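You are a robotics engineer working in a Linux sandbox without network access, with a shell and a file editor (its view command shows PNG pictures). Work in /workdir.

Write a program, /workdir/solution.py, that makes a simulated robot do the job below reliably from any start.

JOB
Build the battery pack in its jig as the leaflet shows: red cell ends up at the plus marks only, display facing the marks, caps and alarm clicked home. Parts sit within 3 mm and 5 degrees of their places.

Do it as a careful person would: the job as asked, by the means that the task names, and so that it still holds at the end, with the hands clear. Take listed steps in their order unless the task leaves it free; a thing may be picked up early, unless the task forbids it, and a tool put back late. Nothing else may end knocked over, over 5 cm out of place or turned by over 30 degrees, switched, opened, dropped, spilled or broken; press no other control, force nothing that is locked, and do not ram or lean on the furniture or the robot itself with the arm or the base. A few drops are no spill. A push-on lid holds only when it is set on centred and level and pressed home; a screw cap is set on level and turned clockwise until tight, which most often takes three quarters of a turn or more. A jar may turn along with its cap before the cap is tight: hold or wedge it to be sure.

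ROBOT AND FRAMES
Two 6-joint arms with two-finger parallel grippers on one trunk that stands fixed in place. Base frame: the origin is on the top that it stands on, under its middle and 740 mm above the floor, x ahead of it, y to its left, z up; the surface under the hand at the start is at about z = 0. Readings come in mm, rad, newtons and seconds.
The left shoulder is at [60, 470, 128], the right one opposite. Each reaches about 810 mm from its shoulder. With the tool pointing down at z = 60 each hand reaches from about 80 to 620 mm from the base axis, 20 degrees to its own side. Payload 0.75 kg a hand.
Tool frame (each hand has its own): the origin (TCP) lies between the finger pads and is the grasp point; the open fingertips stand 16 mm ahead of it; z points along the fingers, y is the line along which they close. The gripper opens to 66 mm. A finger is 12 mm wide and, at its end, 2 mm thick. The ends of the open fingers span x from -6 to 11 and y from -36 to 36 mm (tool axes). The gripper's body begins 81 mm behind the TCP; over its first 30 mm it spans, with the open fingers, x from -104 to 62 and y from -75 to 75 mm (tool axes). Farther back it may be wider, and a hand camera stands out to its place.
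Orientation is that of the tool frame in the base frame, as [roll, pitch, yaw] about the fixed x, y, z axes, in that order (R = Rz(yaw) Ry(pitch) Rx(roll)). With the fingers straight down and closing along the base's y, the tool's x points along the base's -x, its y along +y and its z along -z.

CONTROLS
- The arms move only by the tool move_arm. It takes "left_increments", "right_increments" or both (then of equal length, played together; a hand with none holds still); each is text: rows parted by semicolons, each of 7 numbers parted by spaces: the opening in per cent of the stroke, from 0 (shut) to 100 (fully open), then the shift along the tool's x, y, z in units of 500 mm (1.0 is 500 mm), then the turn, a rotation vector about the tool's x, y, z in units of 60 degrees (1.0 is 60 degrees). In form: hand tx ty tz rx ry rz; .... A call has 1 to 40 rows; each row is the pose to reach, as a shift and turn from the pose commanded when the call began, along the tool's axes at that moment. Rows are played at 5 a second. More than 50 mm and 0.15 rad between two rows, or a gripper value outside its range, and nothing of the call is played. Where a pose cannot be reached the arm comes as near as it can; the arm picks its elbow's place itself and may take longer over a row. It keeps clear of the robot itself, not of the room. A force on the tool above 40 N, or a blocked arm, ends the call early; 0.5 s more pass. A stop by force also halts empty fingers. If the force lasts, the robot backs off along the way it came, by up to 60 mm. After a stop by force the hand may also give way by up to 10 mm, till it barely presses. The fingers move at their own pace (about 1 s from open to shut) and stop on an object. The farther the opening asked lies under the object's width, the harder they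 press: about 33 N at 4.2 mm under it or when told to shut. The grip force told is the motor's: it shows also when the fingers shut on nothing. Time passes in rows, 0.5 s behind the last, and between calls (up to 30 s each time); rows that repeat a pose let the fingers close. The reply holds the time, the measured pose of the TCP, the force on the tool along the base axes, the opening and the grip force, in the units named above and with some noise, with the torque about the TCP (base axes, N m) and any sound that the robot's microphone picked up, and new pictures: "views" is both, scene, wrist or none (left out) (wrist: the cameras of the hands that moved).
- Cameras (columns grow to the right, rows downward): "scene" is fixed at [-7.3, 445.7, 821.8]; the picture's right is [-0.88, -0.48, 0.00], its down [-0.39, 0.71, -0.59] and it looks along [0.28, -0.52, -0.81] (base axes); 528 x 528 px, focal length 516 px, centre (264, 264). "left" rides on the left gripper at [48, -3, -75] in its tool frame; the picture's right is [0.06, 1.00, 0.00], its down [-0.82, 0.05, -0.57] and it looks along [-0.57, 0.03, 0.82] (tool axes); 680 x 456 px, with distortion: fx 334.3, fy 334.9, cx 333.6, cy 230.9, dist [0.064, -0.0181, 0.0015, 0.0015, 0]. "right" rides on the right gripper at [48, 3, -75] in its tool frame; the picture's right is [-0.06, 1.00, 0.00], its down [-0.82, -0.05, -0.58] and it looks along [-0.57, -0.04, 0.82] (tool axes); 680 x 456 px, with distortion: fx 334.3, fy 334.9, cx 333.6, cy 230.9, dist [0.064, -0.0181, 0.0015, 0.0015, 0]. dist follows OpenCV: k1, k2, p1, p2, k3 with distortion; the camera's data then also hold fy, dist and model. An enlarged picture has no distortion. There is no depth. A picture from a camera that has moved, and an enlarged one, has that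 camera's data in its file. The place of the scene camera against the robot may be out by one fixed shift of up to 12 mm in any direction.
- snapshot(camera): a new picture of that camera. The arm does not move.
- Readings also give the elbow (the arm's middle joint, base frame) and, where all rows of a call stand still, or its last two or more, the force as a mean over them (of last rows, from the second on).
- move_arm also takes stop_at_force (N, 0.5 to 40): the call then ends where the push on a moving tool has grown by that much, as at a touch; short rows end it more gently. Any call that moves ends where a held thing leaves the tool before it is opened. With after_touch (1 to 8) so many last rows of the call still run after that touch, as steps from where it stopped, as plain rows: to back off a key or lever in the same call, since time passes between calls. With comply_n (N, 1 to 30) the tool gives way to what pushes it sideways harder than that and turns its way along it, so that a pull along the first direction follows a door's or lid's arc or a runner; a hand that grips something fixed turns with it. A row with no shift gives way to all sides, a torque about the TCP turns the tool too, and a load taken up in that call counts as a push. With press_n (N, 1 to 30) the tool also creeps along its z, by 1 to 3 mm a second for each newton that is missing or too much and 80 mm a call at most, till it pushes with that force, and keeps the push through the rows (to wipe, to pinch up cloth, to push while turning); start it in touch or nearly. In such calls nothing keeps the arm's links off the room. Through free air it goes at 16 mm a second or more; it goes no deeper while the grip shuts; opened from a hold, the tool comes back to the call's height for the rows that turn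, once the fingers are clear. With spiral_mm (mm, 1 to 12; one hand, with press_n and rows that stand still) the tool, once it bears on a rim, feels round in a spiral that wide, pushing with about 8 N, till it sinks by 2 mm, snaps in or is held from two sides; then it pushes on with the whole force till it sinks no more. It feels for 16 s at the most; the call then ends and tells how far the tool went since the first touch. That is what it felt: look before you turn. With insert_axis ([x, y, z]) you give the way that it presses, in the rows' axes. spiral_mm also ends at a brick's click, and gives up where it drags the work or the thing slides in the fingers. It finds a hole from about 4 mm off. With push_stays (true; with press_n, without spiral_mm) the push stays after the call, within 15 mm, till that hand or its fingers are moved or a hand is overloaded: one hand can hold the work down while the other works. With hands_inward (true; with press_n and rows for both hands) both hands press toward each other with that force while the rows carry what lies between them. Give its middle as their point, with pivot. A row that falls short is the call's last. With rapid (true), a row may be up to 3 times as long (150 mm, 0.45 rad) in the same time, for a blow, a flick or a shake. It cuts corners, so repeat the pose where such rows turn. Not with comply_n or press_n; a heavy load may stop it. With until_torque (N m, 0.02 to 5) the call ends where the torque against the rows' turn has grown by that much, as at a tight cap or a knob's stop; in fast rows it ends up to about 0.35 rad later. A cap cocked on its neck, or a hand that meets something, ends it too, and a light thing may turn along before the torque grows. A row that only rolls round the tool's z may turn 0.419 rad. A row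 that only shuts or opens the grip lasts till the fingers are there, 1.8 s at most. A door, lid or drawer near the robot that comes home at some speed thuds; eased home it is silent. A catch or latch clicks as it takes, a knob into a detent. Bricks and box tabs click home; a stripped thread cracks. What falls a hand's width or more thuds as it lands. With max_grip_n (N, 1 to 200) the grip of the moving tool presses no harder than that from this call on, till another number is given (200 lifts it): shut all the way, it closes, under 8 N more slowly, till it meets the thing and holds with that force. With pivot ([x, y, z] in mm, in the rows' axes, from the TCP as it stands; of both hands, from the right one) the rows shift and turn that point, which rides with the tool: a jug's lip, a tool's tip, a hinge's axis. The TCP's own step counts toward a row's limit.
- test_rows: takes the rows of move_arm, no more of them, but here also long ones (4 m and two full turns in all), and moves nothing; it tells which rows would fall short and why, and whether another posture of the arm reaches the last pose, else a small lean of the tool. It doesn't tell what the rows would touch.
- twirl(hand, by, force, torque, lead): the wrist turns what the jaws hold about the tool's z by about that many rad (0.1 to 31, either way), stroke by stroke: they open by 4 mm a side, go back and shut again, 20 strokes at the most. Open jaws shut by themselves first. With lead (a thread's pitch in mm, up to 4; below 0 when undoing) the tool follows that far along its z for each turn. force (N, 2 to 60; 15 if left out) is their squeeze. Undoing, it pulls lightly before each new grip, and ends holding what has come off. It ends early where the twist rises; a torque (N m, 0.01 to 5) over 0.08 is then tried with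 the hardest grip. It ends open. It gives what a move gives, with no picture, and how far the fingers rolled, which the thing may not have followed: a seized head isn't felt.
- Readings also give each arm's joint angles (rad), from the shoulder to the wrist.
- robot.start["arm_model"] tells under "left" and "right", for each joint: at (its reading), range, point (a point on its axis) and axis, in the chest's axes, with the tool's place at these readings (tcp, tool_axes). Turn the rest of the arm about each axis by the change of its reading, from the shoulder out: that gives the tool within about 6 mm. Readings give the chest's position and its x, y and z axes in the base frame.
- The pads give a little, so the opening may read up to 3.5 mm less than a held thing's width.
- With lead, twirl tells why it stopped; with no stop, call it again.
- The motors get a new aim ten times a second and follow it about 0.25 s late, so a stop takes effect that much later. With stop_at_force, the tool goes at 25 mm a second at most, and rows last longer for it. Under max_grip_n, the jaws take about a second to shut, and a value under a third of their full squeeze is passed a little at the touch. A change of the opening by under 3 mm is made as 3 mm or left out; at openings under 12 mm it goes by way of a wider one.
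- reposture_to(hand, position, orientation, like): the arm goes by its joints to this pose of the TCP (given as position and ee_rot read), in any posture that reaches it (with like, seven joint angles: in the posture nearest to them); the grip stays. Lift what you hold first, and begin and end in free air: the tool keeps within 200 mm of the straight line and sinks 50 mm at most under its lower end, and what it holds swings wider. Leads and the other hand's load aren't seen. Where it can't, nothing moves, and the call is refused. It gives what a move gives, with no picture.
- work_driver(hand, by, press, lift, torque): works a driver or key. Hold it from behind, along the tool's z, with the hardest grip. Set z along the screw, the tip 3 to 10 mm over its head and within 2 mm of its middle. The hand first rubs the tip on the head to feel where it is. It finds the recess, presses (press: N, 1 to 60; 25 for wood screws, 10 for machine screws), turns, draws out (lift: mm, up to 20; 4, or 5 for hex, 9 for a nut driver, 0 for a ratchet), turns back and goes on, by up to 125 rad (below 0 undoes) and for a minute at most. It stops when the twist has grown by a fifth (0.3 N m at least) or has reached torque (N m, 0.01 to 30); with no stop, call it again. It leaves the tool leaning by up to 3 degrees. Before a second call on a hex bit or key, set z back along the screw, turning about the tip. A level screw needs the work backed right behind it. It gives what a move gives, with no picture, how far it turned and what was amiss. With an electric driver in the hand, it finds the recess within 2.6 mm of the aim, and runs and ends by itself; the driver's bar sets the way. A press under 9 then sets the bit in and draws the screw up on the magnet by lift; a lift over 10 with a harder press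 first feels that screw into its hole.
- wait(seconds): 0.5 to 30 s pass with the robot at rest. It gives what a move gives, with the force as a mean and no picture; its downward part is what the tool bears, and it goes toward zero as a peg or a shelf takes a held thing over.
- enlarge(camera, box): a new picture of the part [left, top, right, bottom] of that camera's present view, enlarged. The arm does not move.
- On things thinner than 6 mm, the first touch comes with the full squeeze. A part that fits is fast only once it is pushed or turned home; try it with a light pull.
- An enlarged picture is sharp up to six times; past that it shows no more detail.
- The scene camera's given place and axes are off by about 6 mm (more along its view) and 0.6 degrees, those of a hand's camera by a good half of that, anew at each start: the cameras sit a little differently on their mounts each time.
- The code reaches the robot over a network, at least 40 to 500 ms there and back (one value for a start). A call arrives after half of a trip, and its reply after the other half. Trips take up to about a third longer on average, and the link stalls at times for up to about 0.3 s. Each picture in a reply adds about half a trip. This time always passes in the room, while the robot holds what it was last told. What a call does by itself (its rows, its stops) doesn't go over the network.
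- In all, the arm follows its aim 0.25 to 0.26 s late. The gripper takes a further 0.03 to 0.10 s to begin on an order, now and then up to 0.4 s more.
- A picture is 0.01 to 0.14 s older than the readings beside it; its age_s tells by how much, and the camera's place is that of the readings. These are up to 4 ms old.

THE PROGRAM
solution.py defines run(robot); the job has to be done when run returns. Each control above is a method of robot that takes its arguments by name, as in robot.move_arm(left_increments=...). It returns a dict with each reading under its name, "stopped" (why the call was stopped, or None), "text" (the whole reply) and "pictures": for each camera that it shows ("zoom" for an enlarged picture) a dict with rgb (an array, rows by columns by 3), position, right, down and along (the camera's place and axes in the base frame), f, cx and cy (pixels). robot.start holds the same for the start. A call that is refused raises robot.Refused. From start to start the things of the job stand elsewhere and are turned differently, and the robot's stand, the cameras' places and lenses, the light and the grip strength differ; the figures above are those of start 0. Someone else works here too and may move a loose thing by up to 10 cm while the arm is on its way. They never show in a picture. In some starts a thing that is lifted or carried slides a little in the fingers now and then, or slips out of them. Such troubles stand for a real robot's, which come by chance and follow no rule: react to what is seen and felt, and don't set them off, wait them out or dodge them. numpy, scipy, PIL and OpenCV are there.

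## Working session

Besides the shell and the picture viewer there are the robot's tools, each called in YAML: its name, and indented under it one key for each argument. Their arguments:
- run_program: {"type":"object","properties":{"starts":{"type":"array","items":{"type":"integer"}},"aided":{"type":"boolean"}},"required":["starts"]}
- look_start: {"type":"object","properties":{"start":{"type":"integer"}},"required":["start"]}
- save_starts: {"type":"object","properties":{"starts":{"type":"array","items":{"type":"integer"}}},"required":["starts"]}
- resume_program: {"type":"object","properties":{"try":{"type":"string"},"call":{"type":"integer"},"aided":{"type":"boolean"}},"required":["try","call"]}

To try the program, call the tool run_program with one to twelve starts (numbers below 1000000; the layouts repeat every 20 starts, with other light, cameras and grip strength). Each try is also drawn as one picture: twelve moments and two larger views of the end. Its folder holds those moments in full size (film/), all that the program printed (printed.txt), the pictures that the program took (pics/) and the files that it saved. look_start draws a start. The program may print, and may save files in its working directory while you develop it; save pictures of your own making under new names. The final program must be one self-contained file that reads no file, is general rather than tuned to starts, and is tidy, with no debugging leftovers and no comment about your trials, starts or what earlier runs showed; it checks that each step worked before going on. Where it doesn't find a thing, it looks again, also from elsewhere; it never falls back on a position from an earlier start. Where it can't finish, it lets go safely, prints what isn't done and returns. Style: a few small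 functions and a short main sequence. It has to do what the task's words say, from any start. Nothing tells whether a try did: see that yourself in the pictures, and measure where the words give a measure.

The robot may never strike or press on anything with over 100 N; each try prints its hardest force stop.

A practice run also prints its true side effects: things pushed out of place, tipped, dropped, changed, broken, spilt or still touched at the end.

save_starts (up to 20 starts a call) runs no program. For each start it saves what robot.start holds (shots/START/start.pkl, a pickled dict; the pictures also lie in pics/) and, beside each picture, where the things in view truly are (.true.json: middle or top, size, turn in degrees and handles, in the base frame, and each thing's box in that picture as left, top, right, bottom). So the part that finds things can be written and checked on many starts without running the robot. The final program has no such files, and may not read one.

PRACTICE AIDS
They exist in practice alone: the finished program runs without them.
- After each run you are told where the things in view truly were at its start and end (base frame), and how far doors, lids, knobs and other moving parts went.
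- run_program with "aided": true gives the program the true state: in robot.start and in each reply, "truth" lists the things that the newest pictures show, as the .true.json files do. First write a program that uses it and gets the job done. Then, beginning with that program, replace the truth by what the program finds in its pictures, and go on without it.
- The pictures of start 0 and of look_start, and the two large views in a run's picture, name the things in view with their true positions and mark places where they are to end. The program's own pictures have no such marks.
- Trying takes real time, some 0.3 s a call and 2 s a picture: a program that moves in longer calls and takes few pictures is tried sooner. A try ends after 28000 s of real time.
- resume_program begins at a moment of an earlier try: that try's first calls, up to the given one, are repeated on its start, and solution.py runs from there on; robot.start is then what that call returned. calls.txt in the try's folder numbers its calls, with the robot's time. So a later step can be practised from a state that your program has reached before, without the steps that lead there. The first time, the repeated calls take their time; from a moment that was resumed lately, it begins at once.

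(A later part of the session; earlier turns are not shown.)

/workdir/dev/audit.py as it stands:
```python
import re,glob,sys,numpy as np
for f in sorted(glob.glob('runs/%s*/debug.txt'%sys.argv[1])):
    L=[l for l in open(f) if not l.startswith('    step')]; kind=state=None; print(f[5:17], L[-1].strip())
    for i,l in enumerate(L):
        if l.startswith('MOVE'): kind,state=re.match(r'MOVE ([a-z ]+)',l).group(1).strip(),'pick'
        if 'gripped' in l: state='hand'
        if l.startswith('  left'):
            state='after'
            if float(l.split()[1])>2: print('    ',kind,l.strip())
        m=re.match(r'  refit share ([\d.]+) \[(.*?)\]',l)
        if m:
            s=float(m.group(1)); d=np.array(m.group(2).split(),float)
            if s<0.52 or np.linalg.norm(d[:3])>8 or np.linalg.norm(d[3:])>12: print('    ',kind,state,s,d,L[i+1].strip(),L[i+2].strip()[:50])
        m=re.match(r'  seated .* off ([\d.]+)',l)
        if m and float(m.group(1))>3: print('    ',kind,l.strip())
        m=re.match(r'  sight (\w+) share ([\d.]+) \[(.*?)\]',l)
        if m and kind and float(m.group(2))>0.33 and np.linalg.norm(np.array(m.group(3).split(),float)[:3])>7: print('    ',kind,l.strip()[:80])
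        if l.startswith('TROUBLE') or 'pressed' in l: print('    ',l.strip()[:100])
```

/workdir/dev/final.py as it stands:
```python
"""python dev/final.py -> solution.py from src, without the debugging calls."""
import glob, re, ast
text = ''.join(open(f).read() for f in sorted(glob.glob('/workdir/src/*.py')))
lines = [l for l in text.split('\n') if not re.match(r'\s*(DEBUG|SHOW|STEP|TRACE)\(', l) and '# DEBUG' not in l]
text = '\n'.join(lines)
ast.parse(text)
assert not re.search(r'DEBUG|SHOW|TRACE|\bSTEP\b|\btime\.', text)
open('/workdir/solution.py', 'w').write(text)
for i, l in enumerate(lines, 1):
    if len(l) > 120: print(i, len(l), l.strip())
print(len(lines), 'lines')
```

run_program:
  starts: [455,456,457,458,459,466,468,469]
  aided: true

```text
start 455: the program ran to its end; ended at 1572 s after 1214 calls; force stops 0; side effects: none; picture: runs/032_start455/film.png
truly, at the start (base frame, mm): battery cell middle [206.0, 236.0, 44.0], turned 81.0 degrees; battery cell middle [265.0, 117.0, 44.0], turned -65.0 degrees; battery cell middle [383.0, 181.0, 44.0], turned 63.0 degrees; battery cell middle [265.0, 162.0, 44.0], turned -15.0 degrees; battery cell middle [374.0, 125.0, 44.0], turned 103.0 degrees; battery cell middle [325.0, 207.0, 44.0], turned 35.0 degrees; cell spacer middle [142.0, 69.0, 13.0], turned -54.0 degrees; contact board middle [423.0, -137.0, 27.0], turned -90.0 degrees; lock cap middle [216.0, -124.0, 16.0], turned 83.0 degrees; lock cap middle [91.0, -174.0, 7.0], turned 16.0 degrees; socket cap middle [139.0, -206.0, 7.0], turned -58.0 degrees; voltage alarm middle [307.0, -217.0, 17.0], turned 68.0 degrees; cell case middle [282.0, -25.0, 52.0], turned -90.0 degrees; blue club t-shirt middle [342.0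, 426.0, 39.0], its own corners (two of the hem, then the upper outer ends) [[347.0, 507.0, 6.0], [365.0, 431.0, 5.0], [244.0, 410.0, 5.0], [415.0, 487.0, 7.0]], the middle of its top edge [289.0, 334.0, 6.0], 17% lying open; green project board middle [327.0, -25.0, 12.0], turned -90.0 degrees; shirt tub middle [332.0, 435.0, 43.0], turned 180.0 degrees
truly, at the end (base frame, mm): battery cell middle [283.0, -11.0, 48.0], turned 137.0 degrees; battery cell middle [283.0, -37.0, 48.0], turned -37.0 degrees; battery cell middle [283.0, -62.0, 48.0], turned 158.0 degrees; battery cell middle [283.0, -87.0, 48.0], turned -9.0 degrees; battery cell middle [283.0, 38.0, 48.0], turned 58.0 degrees; battery cell middle [283.0, 13.0, 48.0], turned 62.0 degrees; cell spacer middle [283.0, -24.0, 75.0], turned -90.0 degrees; contact board middle [283.0, -24.0, 92.0], turned -90.0 degrees; lock cap middle [283.0, -108.0, 94.0], turned 171.0 degrees; lock cap middle [283.0, 59.0, 94.0], turned 149.0 degrees; socket cap middle [283.0, 16.0, 102.0], turned 90.0 degrees; voltage alarm middle [283.0, -56.0, 102.0], turned -90.0 degrees; blue club t-shirt middle [342.0, 426.0, 39.0], its own corners (two of the hem, then the upper outer ends) [[347.0, 507.0, 6.0], [365.0, 431.0, 5.0], [244.0, 410.0, 5.0], [415.0, 487.0, 7.0]], the middle of its top edge [289.0, 334.0, 6.0], 17% lying open; shirt tub middle [332.0, 435.0, 43.0], turned 180.0 degrees; landing pad middle [307.0, -463.0, 24.0], its own corners [[316.0, -469.0, 1.0], [233.0, -375.0, 10.0], [296.0, -412.0, 90.0], [411.0, -577.0, 1.0]], 19% lying open; cell case middle [283.0, -24.0, 52.0], turned -90.0 degrees
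The pack is built.

start 456: the program ran to its end; ended at 2026 s after 1537 calls; force stops 0; side effects: none; picture: runs/032_start456/film.png
truly, at the start (base frame, mm): battery cell middle [302.0, 335.0, 10.0], turned 0.0 degrees; battery cell middle [265.0, 167.0, 44.0], turned -65.0 degrees; battery cell middle [373.0, 185.0, 44.0], turned 13.0 degrees; battery cell middle [265.0, 212.0, 44.0], turned -15.0 degrees; battery cell middle [412.0, 150.0, 44.0], turned 167.0 degrees; battery cell middle [325.0, 257.0, 44.0], turned 35.0 degrees; cell spacer middle [368.0, -23.0, 25.0], turned 98.0 degrees; contact board middle [423.0, -87.0, 27.0], turned -90.0 degrees; lock cap middle [238.0, -52.0, 16.0], turned 146.0 degrees; lock cap middle [183.0, -69.0, 7.0], turned -141.0 degrees; socket cap middle [248.0, -229.0, 16.0], turned 86.0 degrees; voltage alarm middle [308.0, -147.0, 16.0], turned -58.0 degrees; cell case middle [282.0, 25.0, 52.0], turned -90.0 degrees; green project board middle [327.0, 25.0, 12.0], turned -90.0 degrees; blue club t-shirt middle [342.0, 478.0, 39.0], its own corners (two of the hem, then the upper outer ends) [[347.0, 559.0, 6.0], [365.0, 483.0, 5.0], [243.0, 462.0, 5.0], [415.0, 539.0, 7.0]], the middle of its top edge [289.0, 386.0, 6.0], 17% lying open; shirt tub middle [332.0, 488.0, 43.0], turned 180.0 degrees
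truly, at the end (base frame, mm): cell spacer middle [282.0, 24.0, 75.0], turned 90.0 degrees; contact board middle [282.0, 24.0, 92.0], turned -90.0 degrees; lock cap middle [282.0, -59.0, 94.0], turned -135.0 degrees; lock cap middle [282.0, 108.0, 94.0], turned 134.0 degrees; socket cap middle [282.0, 64.0, 102.0], turned 89.0 degrees; voltage alarm middle [282.0, -8.0, 102.0], turned -90.0 degrees; landing pad middle [307.0, -413.0, 24.0], its own corners [[316.0, -419.0, 1.0], [233.0, -325.0, 10.0], [296.0, -362.0, 90.0], [411.0, -527.0, 1.0]], 19% lying open; blue club t-shirt middle [342.0, 478.0, 39.0], its own corners (two of the hem, then the upper outer ends) [[347.0, 559.0, 6.0], [365.0, 483.0, 5.0], [243.0, 462.0, 5.0], [415.0, 539.0, 7.0]], the middle of its top edge [289.0, 386.0, 6.0], 17% lying open; shirt tub middle [332.0, 488.0, 43.0], turned 180.0 degrees; cell case middle [282.0, 25.0, 52.0], turned -90.0 degrees; green project board middle [327.0, 25.0, 12.0], turned -90.0 degrees
The pack is built.

start 457: the program ran to its end; ended at 1855 s after 1378 calls; force stops 0; side effects: none; picture: runs/032_start457/film.png
truly, at the start (base frame, mm): battery cell middle [226.0, 208.0, 44.0], turned 140.0 degrees; battery cell middle [265.0, 117.0, 44.0], turned -65.0 degrees; battery cell middle [325.0, 162.0, 44.0], turned -40.0 degrees; battery cell middle [265.0, 162.0, 44.0], turned -15.0 degrees; battery cell middle [399.0, 100.0, 44.0], turned 14.0 degrees; battery cell middle [325.0, 207.0, 44.0], turned 35.0 degrees; cell spacer middle [363.0, -137.0, 26.0], turned -90.0 degrees; contact board middle [423.0, -137.0, 27.0], turned -90.0 degrees; lock cap middle [229.0, -109.0, 16.0], turned -76.0 degrees; lock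 cap middle [133.0, -125.0, 7.0], turned 2.0 degrees; socket cap middle [231.0, -296.0, 16.0], turned -143.0 degrees; voltage alarm middle [312.0, -235.0, 16.0], turned -71.0 degrees; cell case middle [282.0, -25.0, 52.0], turned -90.0 degrees; green project board middle [327.0, -25.0, 12.0], turned -90.0 degrees; battery pack leaflet middle [573.0, -44.0, 133.0], turned -88.0 degrees; blue club t-shirt middle [342.0, 426.0, 39.0], its own corners (two of the hem, then the upper outer ends) [[346.0, 507.0, 6.0], [365.0, 431.0, 5.0], [243.0, 410.0, 5.0], [415.0, 487.0, 7.0]], the middle of its top edge [289.0, 334.0, 6.0], 17% lying open
truly, at the end (base frame, mm): battery cell middle [283.0, -62.0, 48.0], turned -144.0 degrees; battery cell middle [283.0, -37.0, 48.0], turned -53.0 degrees; battery cell middle [283.0, -12.0, 48.0], turned -116.0 degrees; battery cell middle [283.0, 13.0, 48.0], turned 73.0 degrees; battery cell middle [283.0, 38.0, 48.0], turned -173.0 degrees; battery cell middle [283.0, -87.0, 48.0], turned 92.0 degrees; cell spacer middle [283.0, -24.0, 75.0], turned -90.0 degrees; contact board middle [283.0, -24.0, 92.0], turned -90.0 degrees; lock cap middle [283.0, 59.0, 94.0], turned 14.0 degrees; lock cap middle [283.0, -108.0, 94.0], turned 48.0 degrees; socket cap middle [283.0, 16.0, 102.0], turned 90.0 degrees; voltage alarm middle [283.0, -56.0, 102.0], turned -90.0 degrees; landing pad middle [308.0, -463.0, 24.0], its own corners [[316.0, -469.0, 1.0], [233.0, -375.0, 10.0], [296.0, -412.0, 90.0], [411.0, -577.0, 1.0]], 19% lying open; shirt tub middle [332.0, 435.0, 43.0], turned -180.0 degrees; cell case middle [283.0, -24.0, 52.0], turned -90.0 degrees
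The pack is built.

start 458: the program ran to its end; ended at 1605 s after 1132 calls; force stops 0; side effects: none; picture: runs/032_start458/film.png
truly, at the start (base frame, mm): battery cell middle [210.0, 227.0, 44.0], turned -99.0 degrees; battery cell middle [265.0, 117.0, 44.0], turned -65.0 degrees; battery cell middle [388.0, 148.0, 44.0], turned 87.0 degrees; battery cell middle [265.0, 162.0, 44.0], turned -15.0 degrees; battery cell middle [360.0, 105.0, 44.0], turned -160.0 degrees; battery cell middle [325.0, 207.0, 44.0], turned 35.0 degrees; cell spacer middle [363.0, -137.0, 26.0], turned -90.0 degrees; contact board middle [423.0, -137.0, 27.0], turned -90.0 degrees; lock cap middle [162.0, -147.0, 7.0], turned -151.0 degrees; lock cap middle [186.0, -245.0, 8.0], turned 86.0 degrees; socket cap middle [140.0, -231.0, 7.0], turned -141.0 degrees; voltage alarm middle [309.0, -153.0, 16.0], turned -59.0 degrees; cell case middle [282.0, -25.0, 52.0], turned -90.0 degrees; green project board middle [327.0, -25.0, 12.0], turned -90.0 degrees; battery pack leaflet middle [589.0, -54.0, 133.0], turned -90.0 degrees; landing pad middle [308.0, -463.0, 24.0], its own corners [[316.0, -469.0, 1.0], [233.0, -375.0, 10.0], [296.0, -412.0, 90.0], [411.0, -577.0, 1.0]], 19% lying open
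truly, at the end (base frame, mm): battery cell middle [283.0, 38.0, 48.0], turned -130.0 degrees; battery cell middle [283.0, 13.0, 48.0], turned 66.0 degrees; battery cell middle [283.0, -62.0, 48.0], turned 178.0 degrees; battery cell middle [283.0, -37.0, 48.0], turned 32.0 degrees; battery cell middle [283.0, -12.0, 48.0], turned -118.0 degrees; battery cell middle [283.0, -87.0, 48.0], turned -60.0 degrees; cell spacer middle [283.0, -24.0, 75.0], turned -90.0 degrees; contact board middle [283.0, -24.0, 92.0], turned -90.0 degrees; lock cap middle [283.0, 59.0, 94.0], turned -35.0 degrees; lock cap middle [283.0, -108.0, 94.0], turned -50.0 degrees; socket cap middle [283.0, 16.0, 102.0], turned 90.0 degrees; voltage alarm middle [283.0, -56.0, 102.0], turned -90.0 degrees; blue club t-shirt middle [342.0, 426.0, 39.0], its own corners (two of the hem, then the upper outer ends) [[346.0, 507.0, 6.0], [365.0, 431.0, 5.0], [243.0, 410.0, 5.0], [415.0, 487.0, 7.0]], the middle of its top edge [289.0, 334.0, 6.0], 17% lying open; landing pad middle [308.0, -463.0, 24.0], its own corners [[316.0, -469.0, 1.0], [233.0, -375.0, 10.0], [296.0, -412.0, 90.0], [411.0, -577.0, 1.0]], 19% lying open; shirt tub middle [332.0, 435.0, 43.0], turned -180.0 degrees; cell case middle [283.0, -24.0, 52.0], turned -90.0 degrees
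The pack is built.

start 459: the program ran to its end; ended at 2275 s after 1658 calls; force stops 0; side effects: none; picture: runs/032_start459/film.png
truly, at the start (base frame, mm): battery cell middle [204.0, 280.0, 35.0], turned -91.0 degrees; battery cell middle [265.0, 117.0, 44.0], turned -65.0 degrees; battery cell middle [325.0, 162.0, 44.0], turned -40.0 degrees; battery cell middle [265.0, 162.0, 44.0], turned -15.0 degrees; battery cell middle [325.0, 117.0, 44.0], turned 10.0 degrees; battery cell middle [325.0, 207.0, 44.0], turned 35.0 degrees; cell spacer middle [205.0, -28.0, 17.0], turned -97.0 degrees; contact board middle [381.0, 68.0, 18.0], turned -99.0 degrees; lock cap middle [117.0, -144.0, 7.0], turned 34.0 degrees; lock cap middle [265.0, -229.0, 16.0], turned 13.0 degrees; socket cap middle [147.0, -283.0, 7.0], turned 22.0 degrees; voltage alarm middle [308.0, -228.0, 16.0], turned -106.0 degrees; cell case middle [282.0, -25.0, 52.0], turned -90.0 degrees; green project board middle [327.0, -25.0, 12.0], turned -90.0 degrees; blue club t-shirt middle [342.0, 426.0, 39.0], its own corners (two of the hem, then the upper outer ends) [[346.0, 507.0, 6.0], [365.0, 431.0, 5.0], [243.0, 410.0, 5.0], [415.0, 487.0, 7.0]], the middle of its top edge [289.0, 334.0, 6.0], 17% lying open; shirt tub middle [332.0, 435.0, 43.0], turned -180.0 degrees
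truly, at the end (base frame, mm): battery cell middle [283.0, 38.0, 48.0], turned -100.0 degrees; battery cell middle [283.0, -37.0, 48.0], turned -41.0 degrees; battery cell middle [283.0, -12.0, 48.0], turned -170.0 degrees; battery cell middle [283.0, 13.0, 48.0], turned -94.0 degrees; battery cell middle [283.0, -62.0, 48.0], turned 39.0 degrees; battery cell middle [283.0, -87.0, 48.0], turned 79.0 degrees; cell spacer middle [283.0, -24.0, 75.0], turned -90.0 degrees; contact board middle [283.0, -24.0, 92.0], turned -90.0 degrees; lock cap middle [283.0, 59.0, 94.0], turned 102.0 degrees; lock cap middle [283.0, -108.0, 94.0], turned 69.0 degrees; socket cap middle [283.0, 16.0, 102.0], turned 90.0 degrees; voltage alarm middle [283.0, -56.0, 102.0], turned -90.0 degrees; blue club t-shirt middle [342.0, 426.0, 39.0], its own corners (two of the hem, then the upper outer ends) [[346.0, 507.0, 6.0], [365.0, 431.0, 5.0], [243.0, 410.0, 5.0], [415.0, 487.0, 7.0]], the middle of its top edge [289.0, 334.0, 6.0], 17% lying open; shirt tub middle [332.0, 435.0, 43.0], turned -180.0 degrees; landing pad middle [308.0, -463.0, 24.0], its own corners [[316.0, -469.0, 1.0], [233.0, -375.0, 10.0], [296.0, -412.0, 90.0], [411.0, -577.0, 1.0]], 19% lying open; cell case middle [283.0, -24.0, 52.0], turned -90.0 degrees
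Trying again: the lock cap is not where it was.
The pack is built.

start 466: the program ran to its end; ended at 2377 s after 1642 calls; force stops 0; side effects: none; picture: runs/032_start466/film.png
truly, at the start (base frame, mm): battery cell middle [297.0, 285.0, 10.0], turned 0.0 degrees; battery cell middle [265.0, 117.0, 44.0], turned -65.0 degrees; battery cell middle [387.0, 183.0, 44.0], turned -116.0 degrees; battery cell middle [265.0, 162.0, 44.0], turned -15.0 degrees; battery cell middle [382.0, 44.0, 44.0], turned 106.0 degrees; battery cell middle [325.0, 207.0, 44.0], turned 35.0 degrees; cell spacer middle [183.0, 36.0, 15.0], turned -67.0 degrees; contact board middle [423.0, -137.0, 27.0], turned -90.0 degrees; lock cap middle [142.0, -131.0, 7.0], turned 78.0 degrees; lock cap middle [81.0, -146.0, 7.0], turned -22.0 degrees; socket cap middle [91.0, -260.0, 7.0], turned -92.0 degrees; voltage alarm middle [276.0, -148.0, 16.0], turned -92.0 degrees; cell case middle [282.0, -25.0, 52.0], turned -90.0 degrees; green project board middle [327.0, -25.0, 12.0], turned -90.0 degrees; battery pack leaflet middle [579.0, -22.0, 133.0], turned -89.0 degrees; blue club t-shirt middle [342.0, 428.0, 39.0], its own corners (two of the hem, then the upper outer ends) [[347.0, 509.0, 6.0], [365.0, 432.0, 5.0], [244.0, 412.0, 5.0], [415.0, 488.0, 7.0]], the middle of its top edge [289.0, 336.0, 6.0], 17% lying open
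truly, at the end (base frame, mm): battery cell middle [283.0, 38.0, 48.0], turned 13.0 degrees; battery cell middle [283.0, -61.0, 48.0], turned -17.0 degrees; battery cell middle [283.0, 13.0, 48.0], turned -54.0 degrees; battery cell middle [283.0, -12.0, 48.0], turned 65.0 degrees; battery cell middle [283.0, -87.0, 48.0], turned 105.0 degrees; cell spacer middle [283.0, -24.0, 75.0], turned 90.0 degrees; contact board middle [283.0, -24.0, 92.0], turned -90.0 degrees; lock cap middle [283.0, -108.0, 94.0], turned -2.0 degrees; lock cap middle [283.0, 59.0, 94.0], turned -86.0 degrees; socket cap middle [283.0, 16.0, 102.0], turned 90.0 degrees; voltage alarm middle [283.0, -56.0, 102.0], turned -90.0 degrees; blue club t-shirt middle [342.0, 428.0, 39.0], its own corners (two of the hem, then the upper outer ends) [[347.0, 509.0, 6.0], [365.0, 432.0, 5.0], [244.0, 412.0, 5.0], [415.0, 488.0, 7.0]], the middle of its top edge [289.0, 336.0, 6.0], 17% lying open; shirt tub middle [332.0, 437.0, 43.0], turned 180.0 degrees; landing pad middle [307.0, -463.0, 24.0], its own corners [[316.0, -469.0, 1.0], [233.0, -375.0, 10.0], [296.0, -412.0, 90.0], [411.0, -577.0, 1.0]], 19% lying open; cell case middle [283.0, -24.0, 52.0], turned -90.0 degrees; green project board middle [327.0, -25.0, 12.0], turned -90.0 degrees
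The pack is built.

start 468: the program ran to its end; ended at 2233 s after 1356 calls; force stops 0; side effects: none; picture: runs/032_start468/film.png
truly, at the start (base frame, mm): battery cell middle [143.0, 247.0, 10.0], turned -96.0 degrees; battery cell middle [265.0, 117.0, 44.0], turned -65.0 degrees; battery cell middle [325.0, 162.0, 44.0], turned -40.0 degrees; battery cell middle [265.0, 162.0, 44.0], turned -15.0 degrees; battery cell middle [358.0, 107.0, 44.0], turned 87.0 degrees; battery cell middle [325.0, 207.0, 44.0], turned 35.0 degrees; cell spacer middle [164.0, 58.0, 8.0], turned 102.0 degrees; contact board middle [423.0, -137.0, 27.0], turned -90.0 degrees; lock cap middle [140.0, -122.0, 7.0], turned -120.0 degrees; lock cap middle [217.0, -128.0, 16.0], turned -25.0 degrees; socket cap middle [175.0, -234.0, 7.0], turned -96.0 degrees; voltage alarm middle [267.0, -192.0, 16.0], turned 44.0 degrees; cell case middle [282.0, -25.0, 52.0], turned -90.0 degrees; green project board middle [327.0, -25.0, 12.0], turned -90.0 degrees; blue club t-shirt middle [342.0, 426.0, 39.0], its own corners (two of the hem, then the upper outer ends) [[347.0, 507.0, 6.0], [365.0, 431.0, 5.0], [244.0, 410.0, 5.0], [415.0, 487.0, 7.0]], the middle of its top edge [289.0, 334.0, 6.0], 17% lying open; shirt tub middle [332.0, 435.0, 43.0], turned 180.0 degrees
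truly, at the end (base frame, mm): battery cell middle [283.0, 37.0, 48.0], turned 10.0 degrees; battery cell middle [283.0, -88.0, 48.0], turned 168.0 degrees; battery cell middle [283.0, -63.0, 48.0], turned -174.0 degrees; battery cell middle [283.0, 12.0, 48.0], turned 74.0 degrees; battery cell middle [283.0, -13.0, 48.0], turned 110.0 degrees; battery cell middle [283.0, -38.0, 48.0], turned -129.0 degrees; cell spacer middle [283.0, -26.0, 75.0], turned 90.0 degrees; contact board middle [283.0, -26.0, 92.0], turned -90.0 degrees; lock cap middle [283.0, 58.0, 94.0], turned -139.0 degrees; lock cap middle [283.0, -109.0, 94.0], turned 64.0 degrees; socket cap middle [283.0, 14.0, 102.0], turned 90.0 degrees; voltage alarm middle [283.0, -58.0, 102.0], turned -89.0 degrees; blue club t-shirt middle [342.0, 426.0, 39.0], its own corners (two of the hem, then the upper outer ends) [[347.0, 507.0, 6.0], [365.0, 431.0, 5.0], [244.0, 410.0, 5.0], [415.0, 487.0, 7.0]], the middle of its top edge [289.0, 334.0, 6.0], 17% lying open; shirt tub middle [332.0, 435.0, 43.0], turned 180.0 degrees; landing pad middle [307.0, -463.0, 24.0], its own corners [[316.0, -469.0, 1.0], [233.0, -375.0, 10.0], [296.0, -412.0, 90.0], [411.0, -577.0, 1.0]], 19% lying open; cell case middle [283.0, -26.0, 52.0], turned -90.0 degrees
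The pack is built.

start 469: the program ran to its end; ended at 1980 s after 1441 calls; force stops 0; side effects: none; picture: runs/032_start469/film.png
truly, at the start (base frame, mm): battery cell middle [134.0, 56.0, 35.0], turned 102.0 degrees; battery cell middle [265.0, 117.0, 44.0], turned -65.0 degrees; battery cell middle [325.0, 162.0, 44.0], turned -40.0 degrees; battery cell middle [265.0, 162.0, 44.0], turned -15.0 degrees; battery cell middle [360.0, 105.0, 44.0], turned 121.0 degrees; battery cell middle [325.0, 207.0, 44.0], turned 35.0 degrees; cell spacer middle [132.0, -145.0, 8.0], turned 57.0 degrees; contact board middle [385.0, -24.0, 23.0], turned -80.0 degrees; lock cap middle [252.0, -182.0, 16.0], turned -73.0 degrees; lock cap middle [257.0, -229.0, 16.0], turned -147.0 degrees; socket cap middle [33.0, -264.0, 7.0], turned 13.0 degrees; voltage alarm middle [316.0, -247.0, 16.0], turned -73.0 degrees; cell case middle [282.0, -25.0, 52.0], turned -90.0 degrees; green project board middle [327.0, -25.0, 12.0], turned -90.0 degrees; landing pad middle [307.0, -463.0, 24.0], its own corners [[316.0, -469.0, 1.0], [233.0, -375.0, 10.0], [296.0, -412.0, 90.0], [411.0, -577.0, 1.0]], 19% lying open; battery pack leaflet middle [571.0, -29.0, 133.0], turned -91.0 degrees
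truly, at the end (base frame, mm): battery cell middle [283.0, -62.0, 48.0], turned -46.0 degrees; battery cell middle [283.0, -37.0, 48.0], turned -69.0 degrees; battery cell middle [283.0, -13.0, 48.0], turned -169.0 degrees; battery cell middle [283.0, 13.0, 48.0], turned 55.0 degrees; battery cell middle [282.0, 38.0, 48.0], turned -157.0 degrees; battery cell middle [283.0, -87.0, 48.0], turned 86.0 degrees; cell spacer middle [283.0, -25.0, 75.0], turned 90.0 degrees; contact board middle [282.0, -25.0, 92.0], turned -90.0 degrees; lock cap middle [282.0, 59.0, 94.0], turned -101.0 degrees; lock cap middle [283.0, -108.0, 94.0], turned -105.0 degrees; socket cap middle [282.0, 15.0, 102.0], turned 90.0 degrees; voltage alarm middle [282.0, -57.0, 102.0], turned -90.0 degrees; blue club t-shirt middle [342.0, 426.0, 39.0], its own corners (two of the hem, then the upper outer ends) [[347.0, 507.0, 6.0], [365.0, 431.0, 5.0], [244.0, 410.0, 5.0], [415.0, 487.0, 7.0]], the middle of its top edge [289.0, 334.0, 6.0], 17% lying open; shirt tub middle [332.0, 435.0, 43.0], turned 180.0 degrees; landing pad middle [307.0, -463.0, 24.0], its own corners [[316.0, -469.0, 1.0], [233.0, -375.0, 10.0], [296.0, -412.0, 90.0], [411.0, -577.0, 1.0]], 19% lying open; cell case middle [282.0, -25.0, 52.0], turned -90.0 degrees
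The pack is built.
```

```bash
cd /workdir && python dev/final.py && python dev/lint.py; grep -n -E "DEBUG|SHOW|DUMP|FAULT|truth" solution.py | head; wc solution.py; awk 'length>120' solution.py | wc -l; cp solution.py dev/final_033.py; rm -rf src_033; cp -r src src_033
```

```text
1551 lines
undefined set()
long fit 30
long plumb 31
574:# How far the readings may be from the truth: joint zeros, flex per N m, the arm's foot, the tool.
 1550 10298 77792 solution.py
0
```

```bash
cd /workdir && python dev/audit.py 032 | head -80; grep FAULT runs/032*/debug.txt | head -40
```

```text
032_start455 END real 1194 cpu 212
     spacer pick 0.44 [-46.06  60.89  -7.13  -3.39   4.2   -0.58] [show 19] MOVE spacer [137.65  62.97  10.21] right cost 5.1 
     contact board pick 0.69 [-0.81 82.29  0.85 -0.29 -0.95 -0.25] [show 24] MOVE contact board [ 419.64 -141.74   27.08] right
     pressed, left -0.8 True
032_start456 END real 1459 cpu 273
     cell pick 0.78 [-8.500e-01  3.212e+01  2.600e-01  5.200e-01  1.000e-02  3.000e-01] [show 16] looks 0.31 0.18
     spacer pick 0.67 [  1.97 -19.5    3.9    0.21  -5.2    1.21] [show 24] MOVE spacer [359.83 -24.1   25.41] left cost 3.9 T
     contact board pick 0.76 [ 2.300e+00  4.882e+01  2.000e-02  1.900e-01 -3.300e-01  6.900e-01] [show 29] MOVE contact board [417.23 -88.49  26.34] right co
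     pressed, left -0.4 True
032_start457 END real 1382 cpu 262
     spacer pick 0.73 [  1.21 -48.7    0.42   0.2   -6.1    0.33] [show 19] MOVE spacer [ 356.41 -124.49   26.27] right cost 2
     contact board pick 0.77 [ 0.07 15.24  0.9  -0.25  0.62  0.34] [show 28] MOVE contact board [ 415.55 -126.8    27.17] right
     pressed, left 0.7 True
032_start458 END real 1187 cpu 184
     spacer pick 0.61 [ 0.62 57.41 -0.57  0.26 -4.56  0.93] [show 19] MOVE spacer [ 375.37 -126.97   25.6 ] right cost 3
     contact board pick 0.72 [ 1.07 74.92  0.11 -0.28 -1.51  0.17] [show 24] MOVE contact board [ 435.65 -126.79   26.62] right
     pressed, left -1.0 True
032_start459 END real 1653 cpu 372
     cell hand 0.72 [-3.48 -0.35  8.96 -0.81 -0.56 -0.18] [show 3] left 0.4 False
     cell hand 0.79 [ 5.31  0.11 13.96 -0.22 -0.07  0.12] [show 9] left -0.7 False
     spacer pick 0.78 [ -9.77 -70.95  -0.29  -1.15   1.69   0.42] [show 21] MOVE spacer [209.05 -38.61  16.97] right cost 4.5 
     contact board pick 0.93 [ 8.01 54.53  0.58 -0.82 -3.98 -0.32] [show 28] MOVE contact board [385.17  58.36  17.86] left cos
     lock cap pick 0.01 [ 0.   -0.02 -0.47  0.04  0.77 -0.  ] [show 34] TROUBLE the lock cap is not where it was
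     TROUBLE the lock cap is not where it was
     pressed, left -1.0 True
032_start466 END real 1645 cpu 336
     cell pick 0.75 [-0.29 20.06 -1.62  1.15 -0.03 -0.54] [show 16] looks 0.33 0.19
     spacer pick 0.69 [-2.95e+01  7.10e+01 -2.98e+00 -6.00e-02 -2.12e+00  4.00e-02] [show 24] MOVE spacer [181.68  28.35  14.51] right cost 3.9 
     contact board pick 0.77 [ -0.46 -21.26   1.58  -0.34  -0.7    1.13] [show 29] MOVE contact board [ 419.84 -148.93   26.75] right
     alarm left 2.2 False
     pressed, left -1.4 True
032_start468 END real 1465 cpu 249
     cell pick 0.77 [-2.963e+01  3.580e+00 -1.810e+00 -2.000e-02 -5.000e-02  6.500e-01] [show 16] looks 0.11 -0.02
     spacer pick 0.73 [  6.53 -31.33  -1.83  -0.71   0.51   0.04] [show 22] MOVE spacer [157.99  55.24   6.88] left cost 6.6 T
     contact board pick 0.72 [ 0.15 71.25  3.19 -1.39 -2.37 -0.7 ] [show 27] MOVE contact board [ 418.49 -140.22   26.62] right
     pressed, left -0.4 True
032_start469 END real 1476 cpu 283
     spacer pick 0.59 [-25.32 -36.01  -1.82  -1.06  -1.17   0.13] [show 19] MOVE spacer [ 140.63 -138.75    6.92] right cost 1
     contact board pick 0.89 [ 12.58 -78.86   4.16   0.89  -3.67   0.43] [show 26] MOVE contact board [396.07 -19.58  22.87] right co
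runs/032_start455/debug.txt:FAULT spacer shifted 76
runs/032_start455/debug.txt:FAULT contact board shifted -82
runs/032_start456/debug.txt:FAULT cell shifted -33
runs/032_start456/debug.txt:FAULT spacer shifted -19
runs/032_start456/debug.txt:FAULT contact board shifted -50
runs/032_start457/debug.txt:FAULT spacer shifted 50
runs/032_start457/debug.txt:FAULT contact board shifted -18
runs/032_start458/debug.txt:FAULT spacer shifted 57
runs/032_start458/debug.txt:FAULT contact board shifted -74
runs/032_start459/debug.txt:FAULT spacer shifted -70
runs/032_start459/debug.txt:FAULT contact board shifted -55
runs/032_start466/debug.txt:FAULT cell shifted -19
runs/032_start466/debug.txt:FAULT spacer shifted 77
runs/032_start466/debug.txt:FAULT contact board shifted 19
runs/032_start468/debug.txt:FAULT cell shifted -30
runs/032_start468/debug.txt:FAULT spacer shifted -32
runs/032_start468/debug.txt:FAULT contact board shifted -72
runs/032_start469/debug.txt:FAULT spacer shifted -44
runs/032_start469/debug.txt:FAULT contact board shifted 81
```

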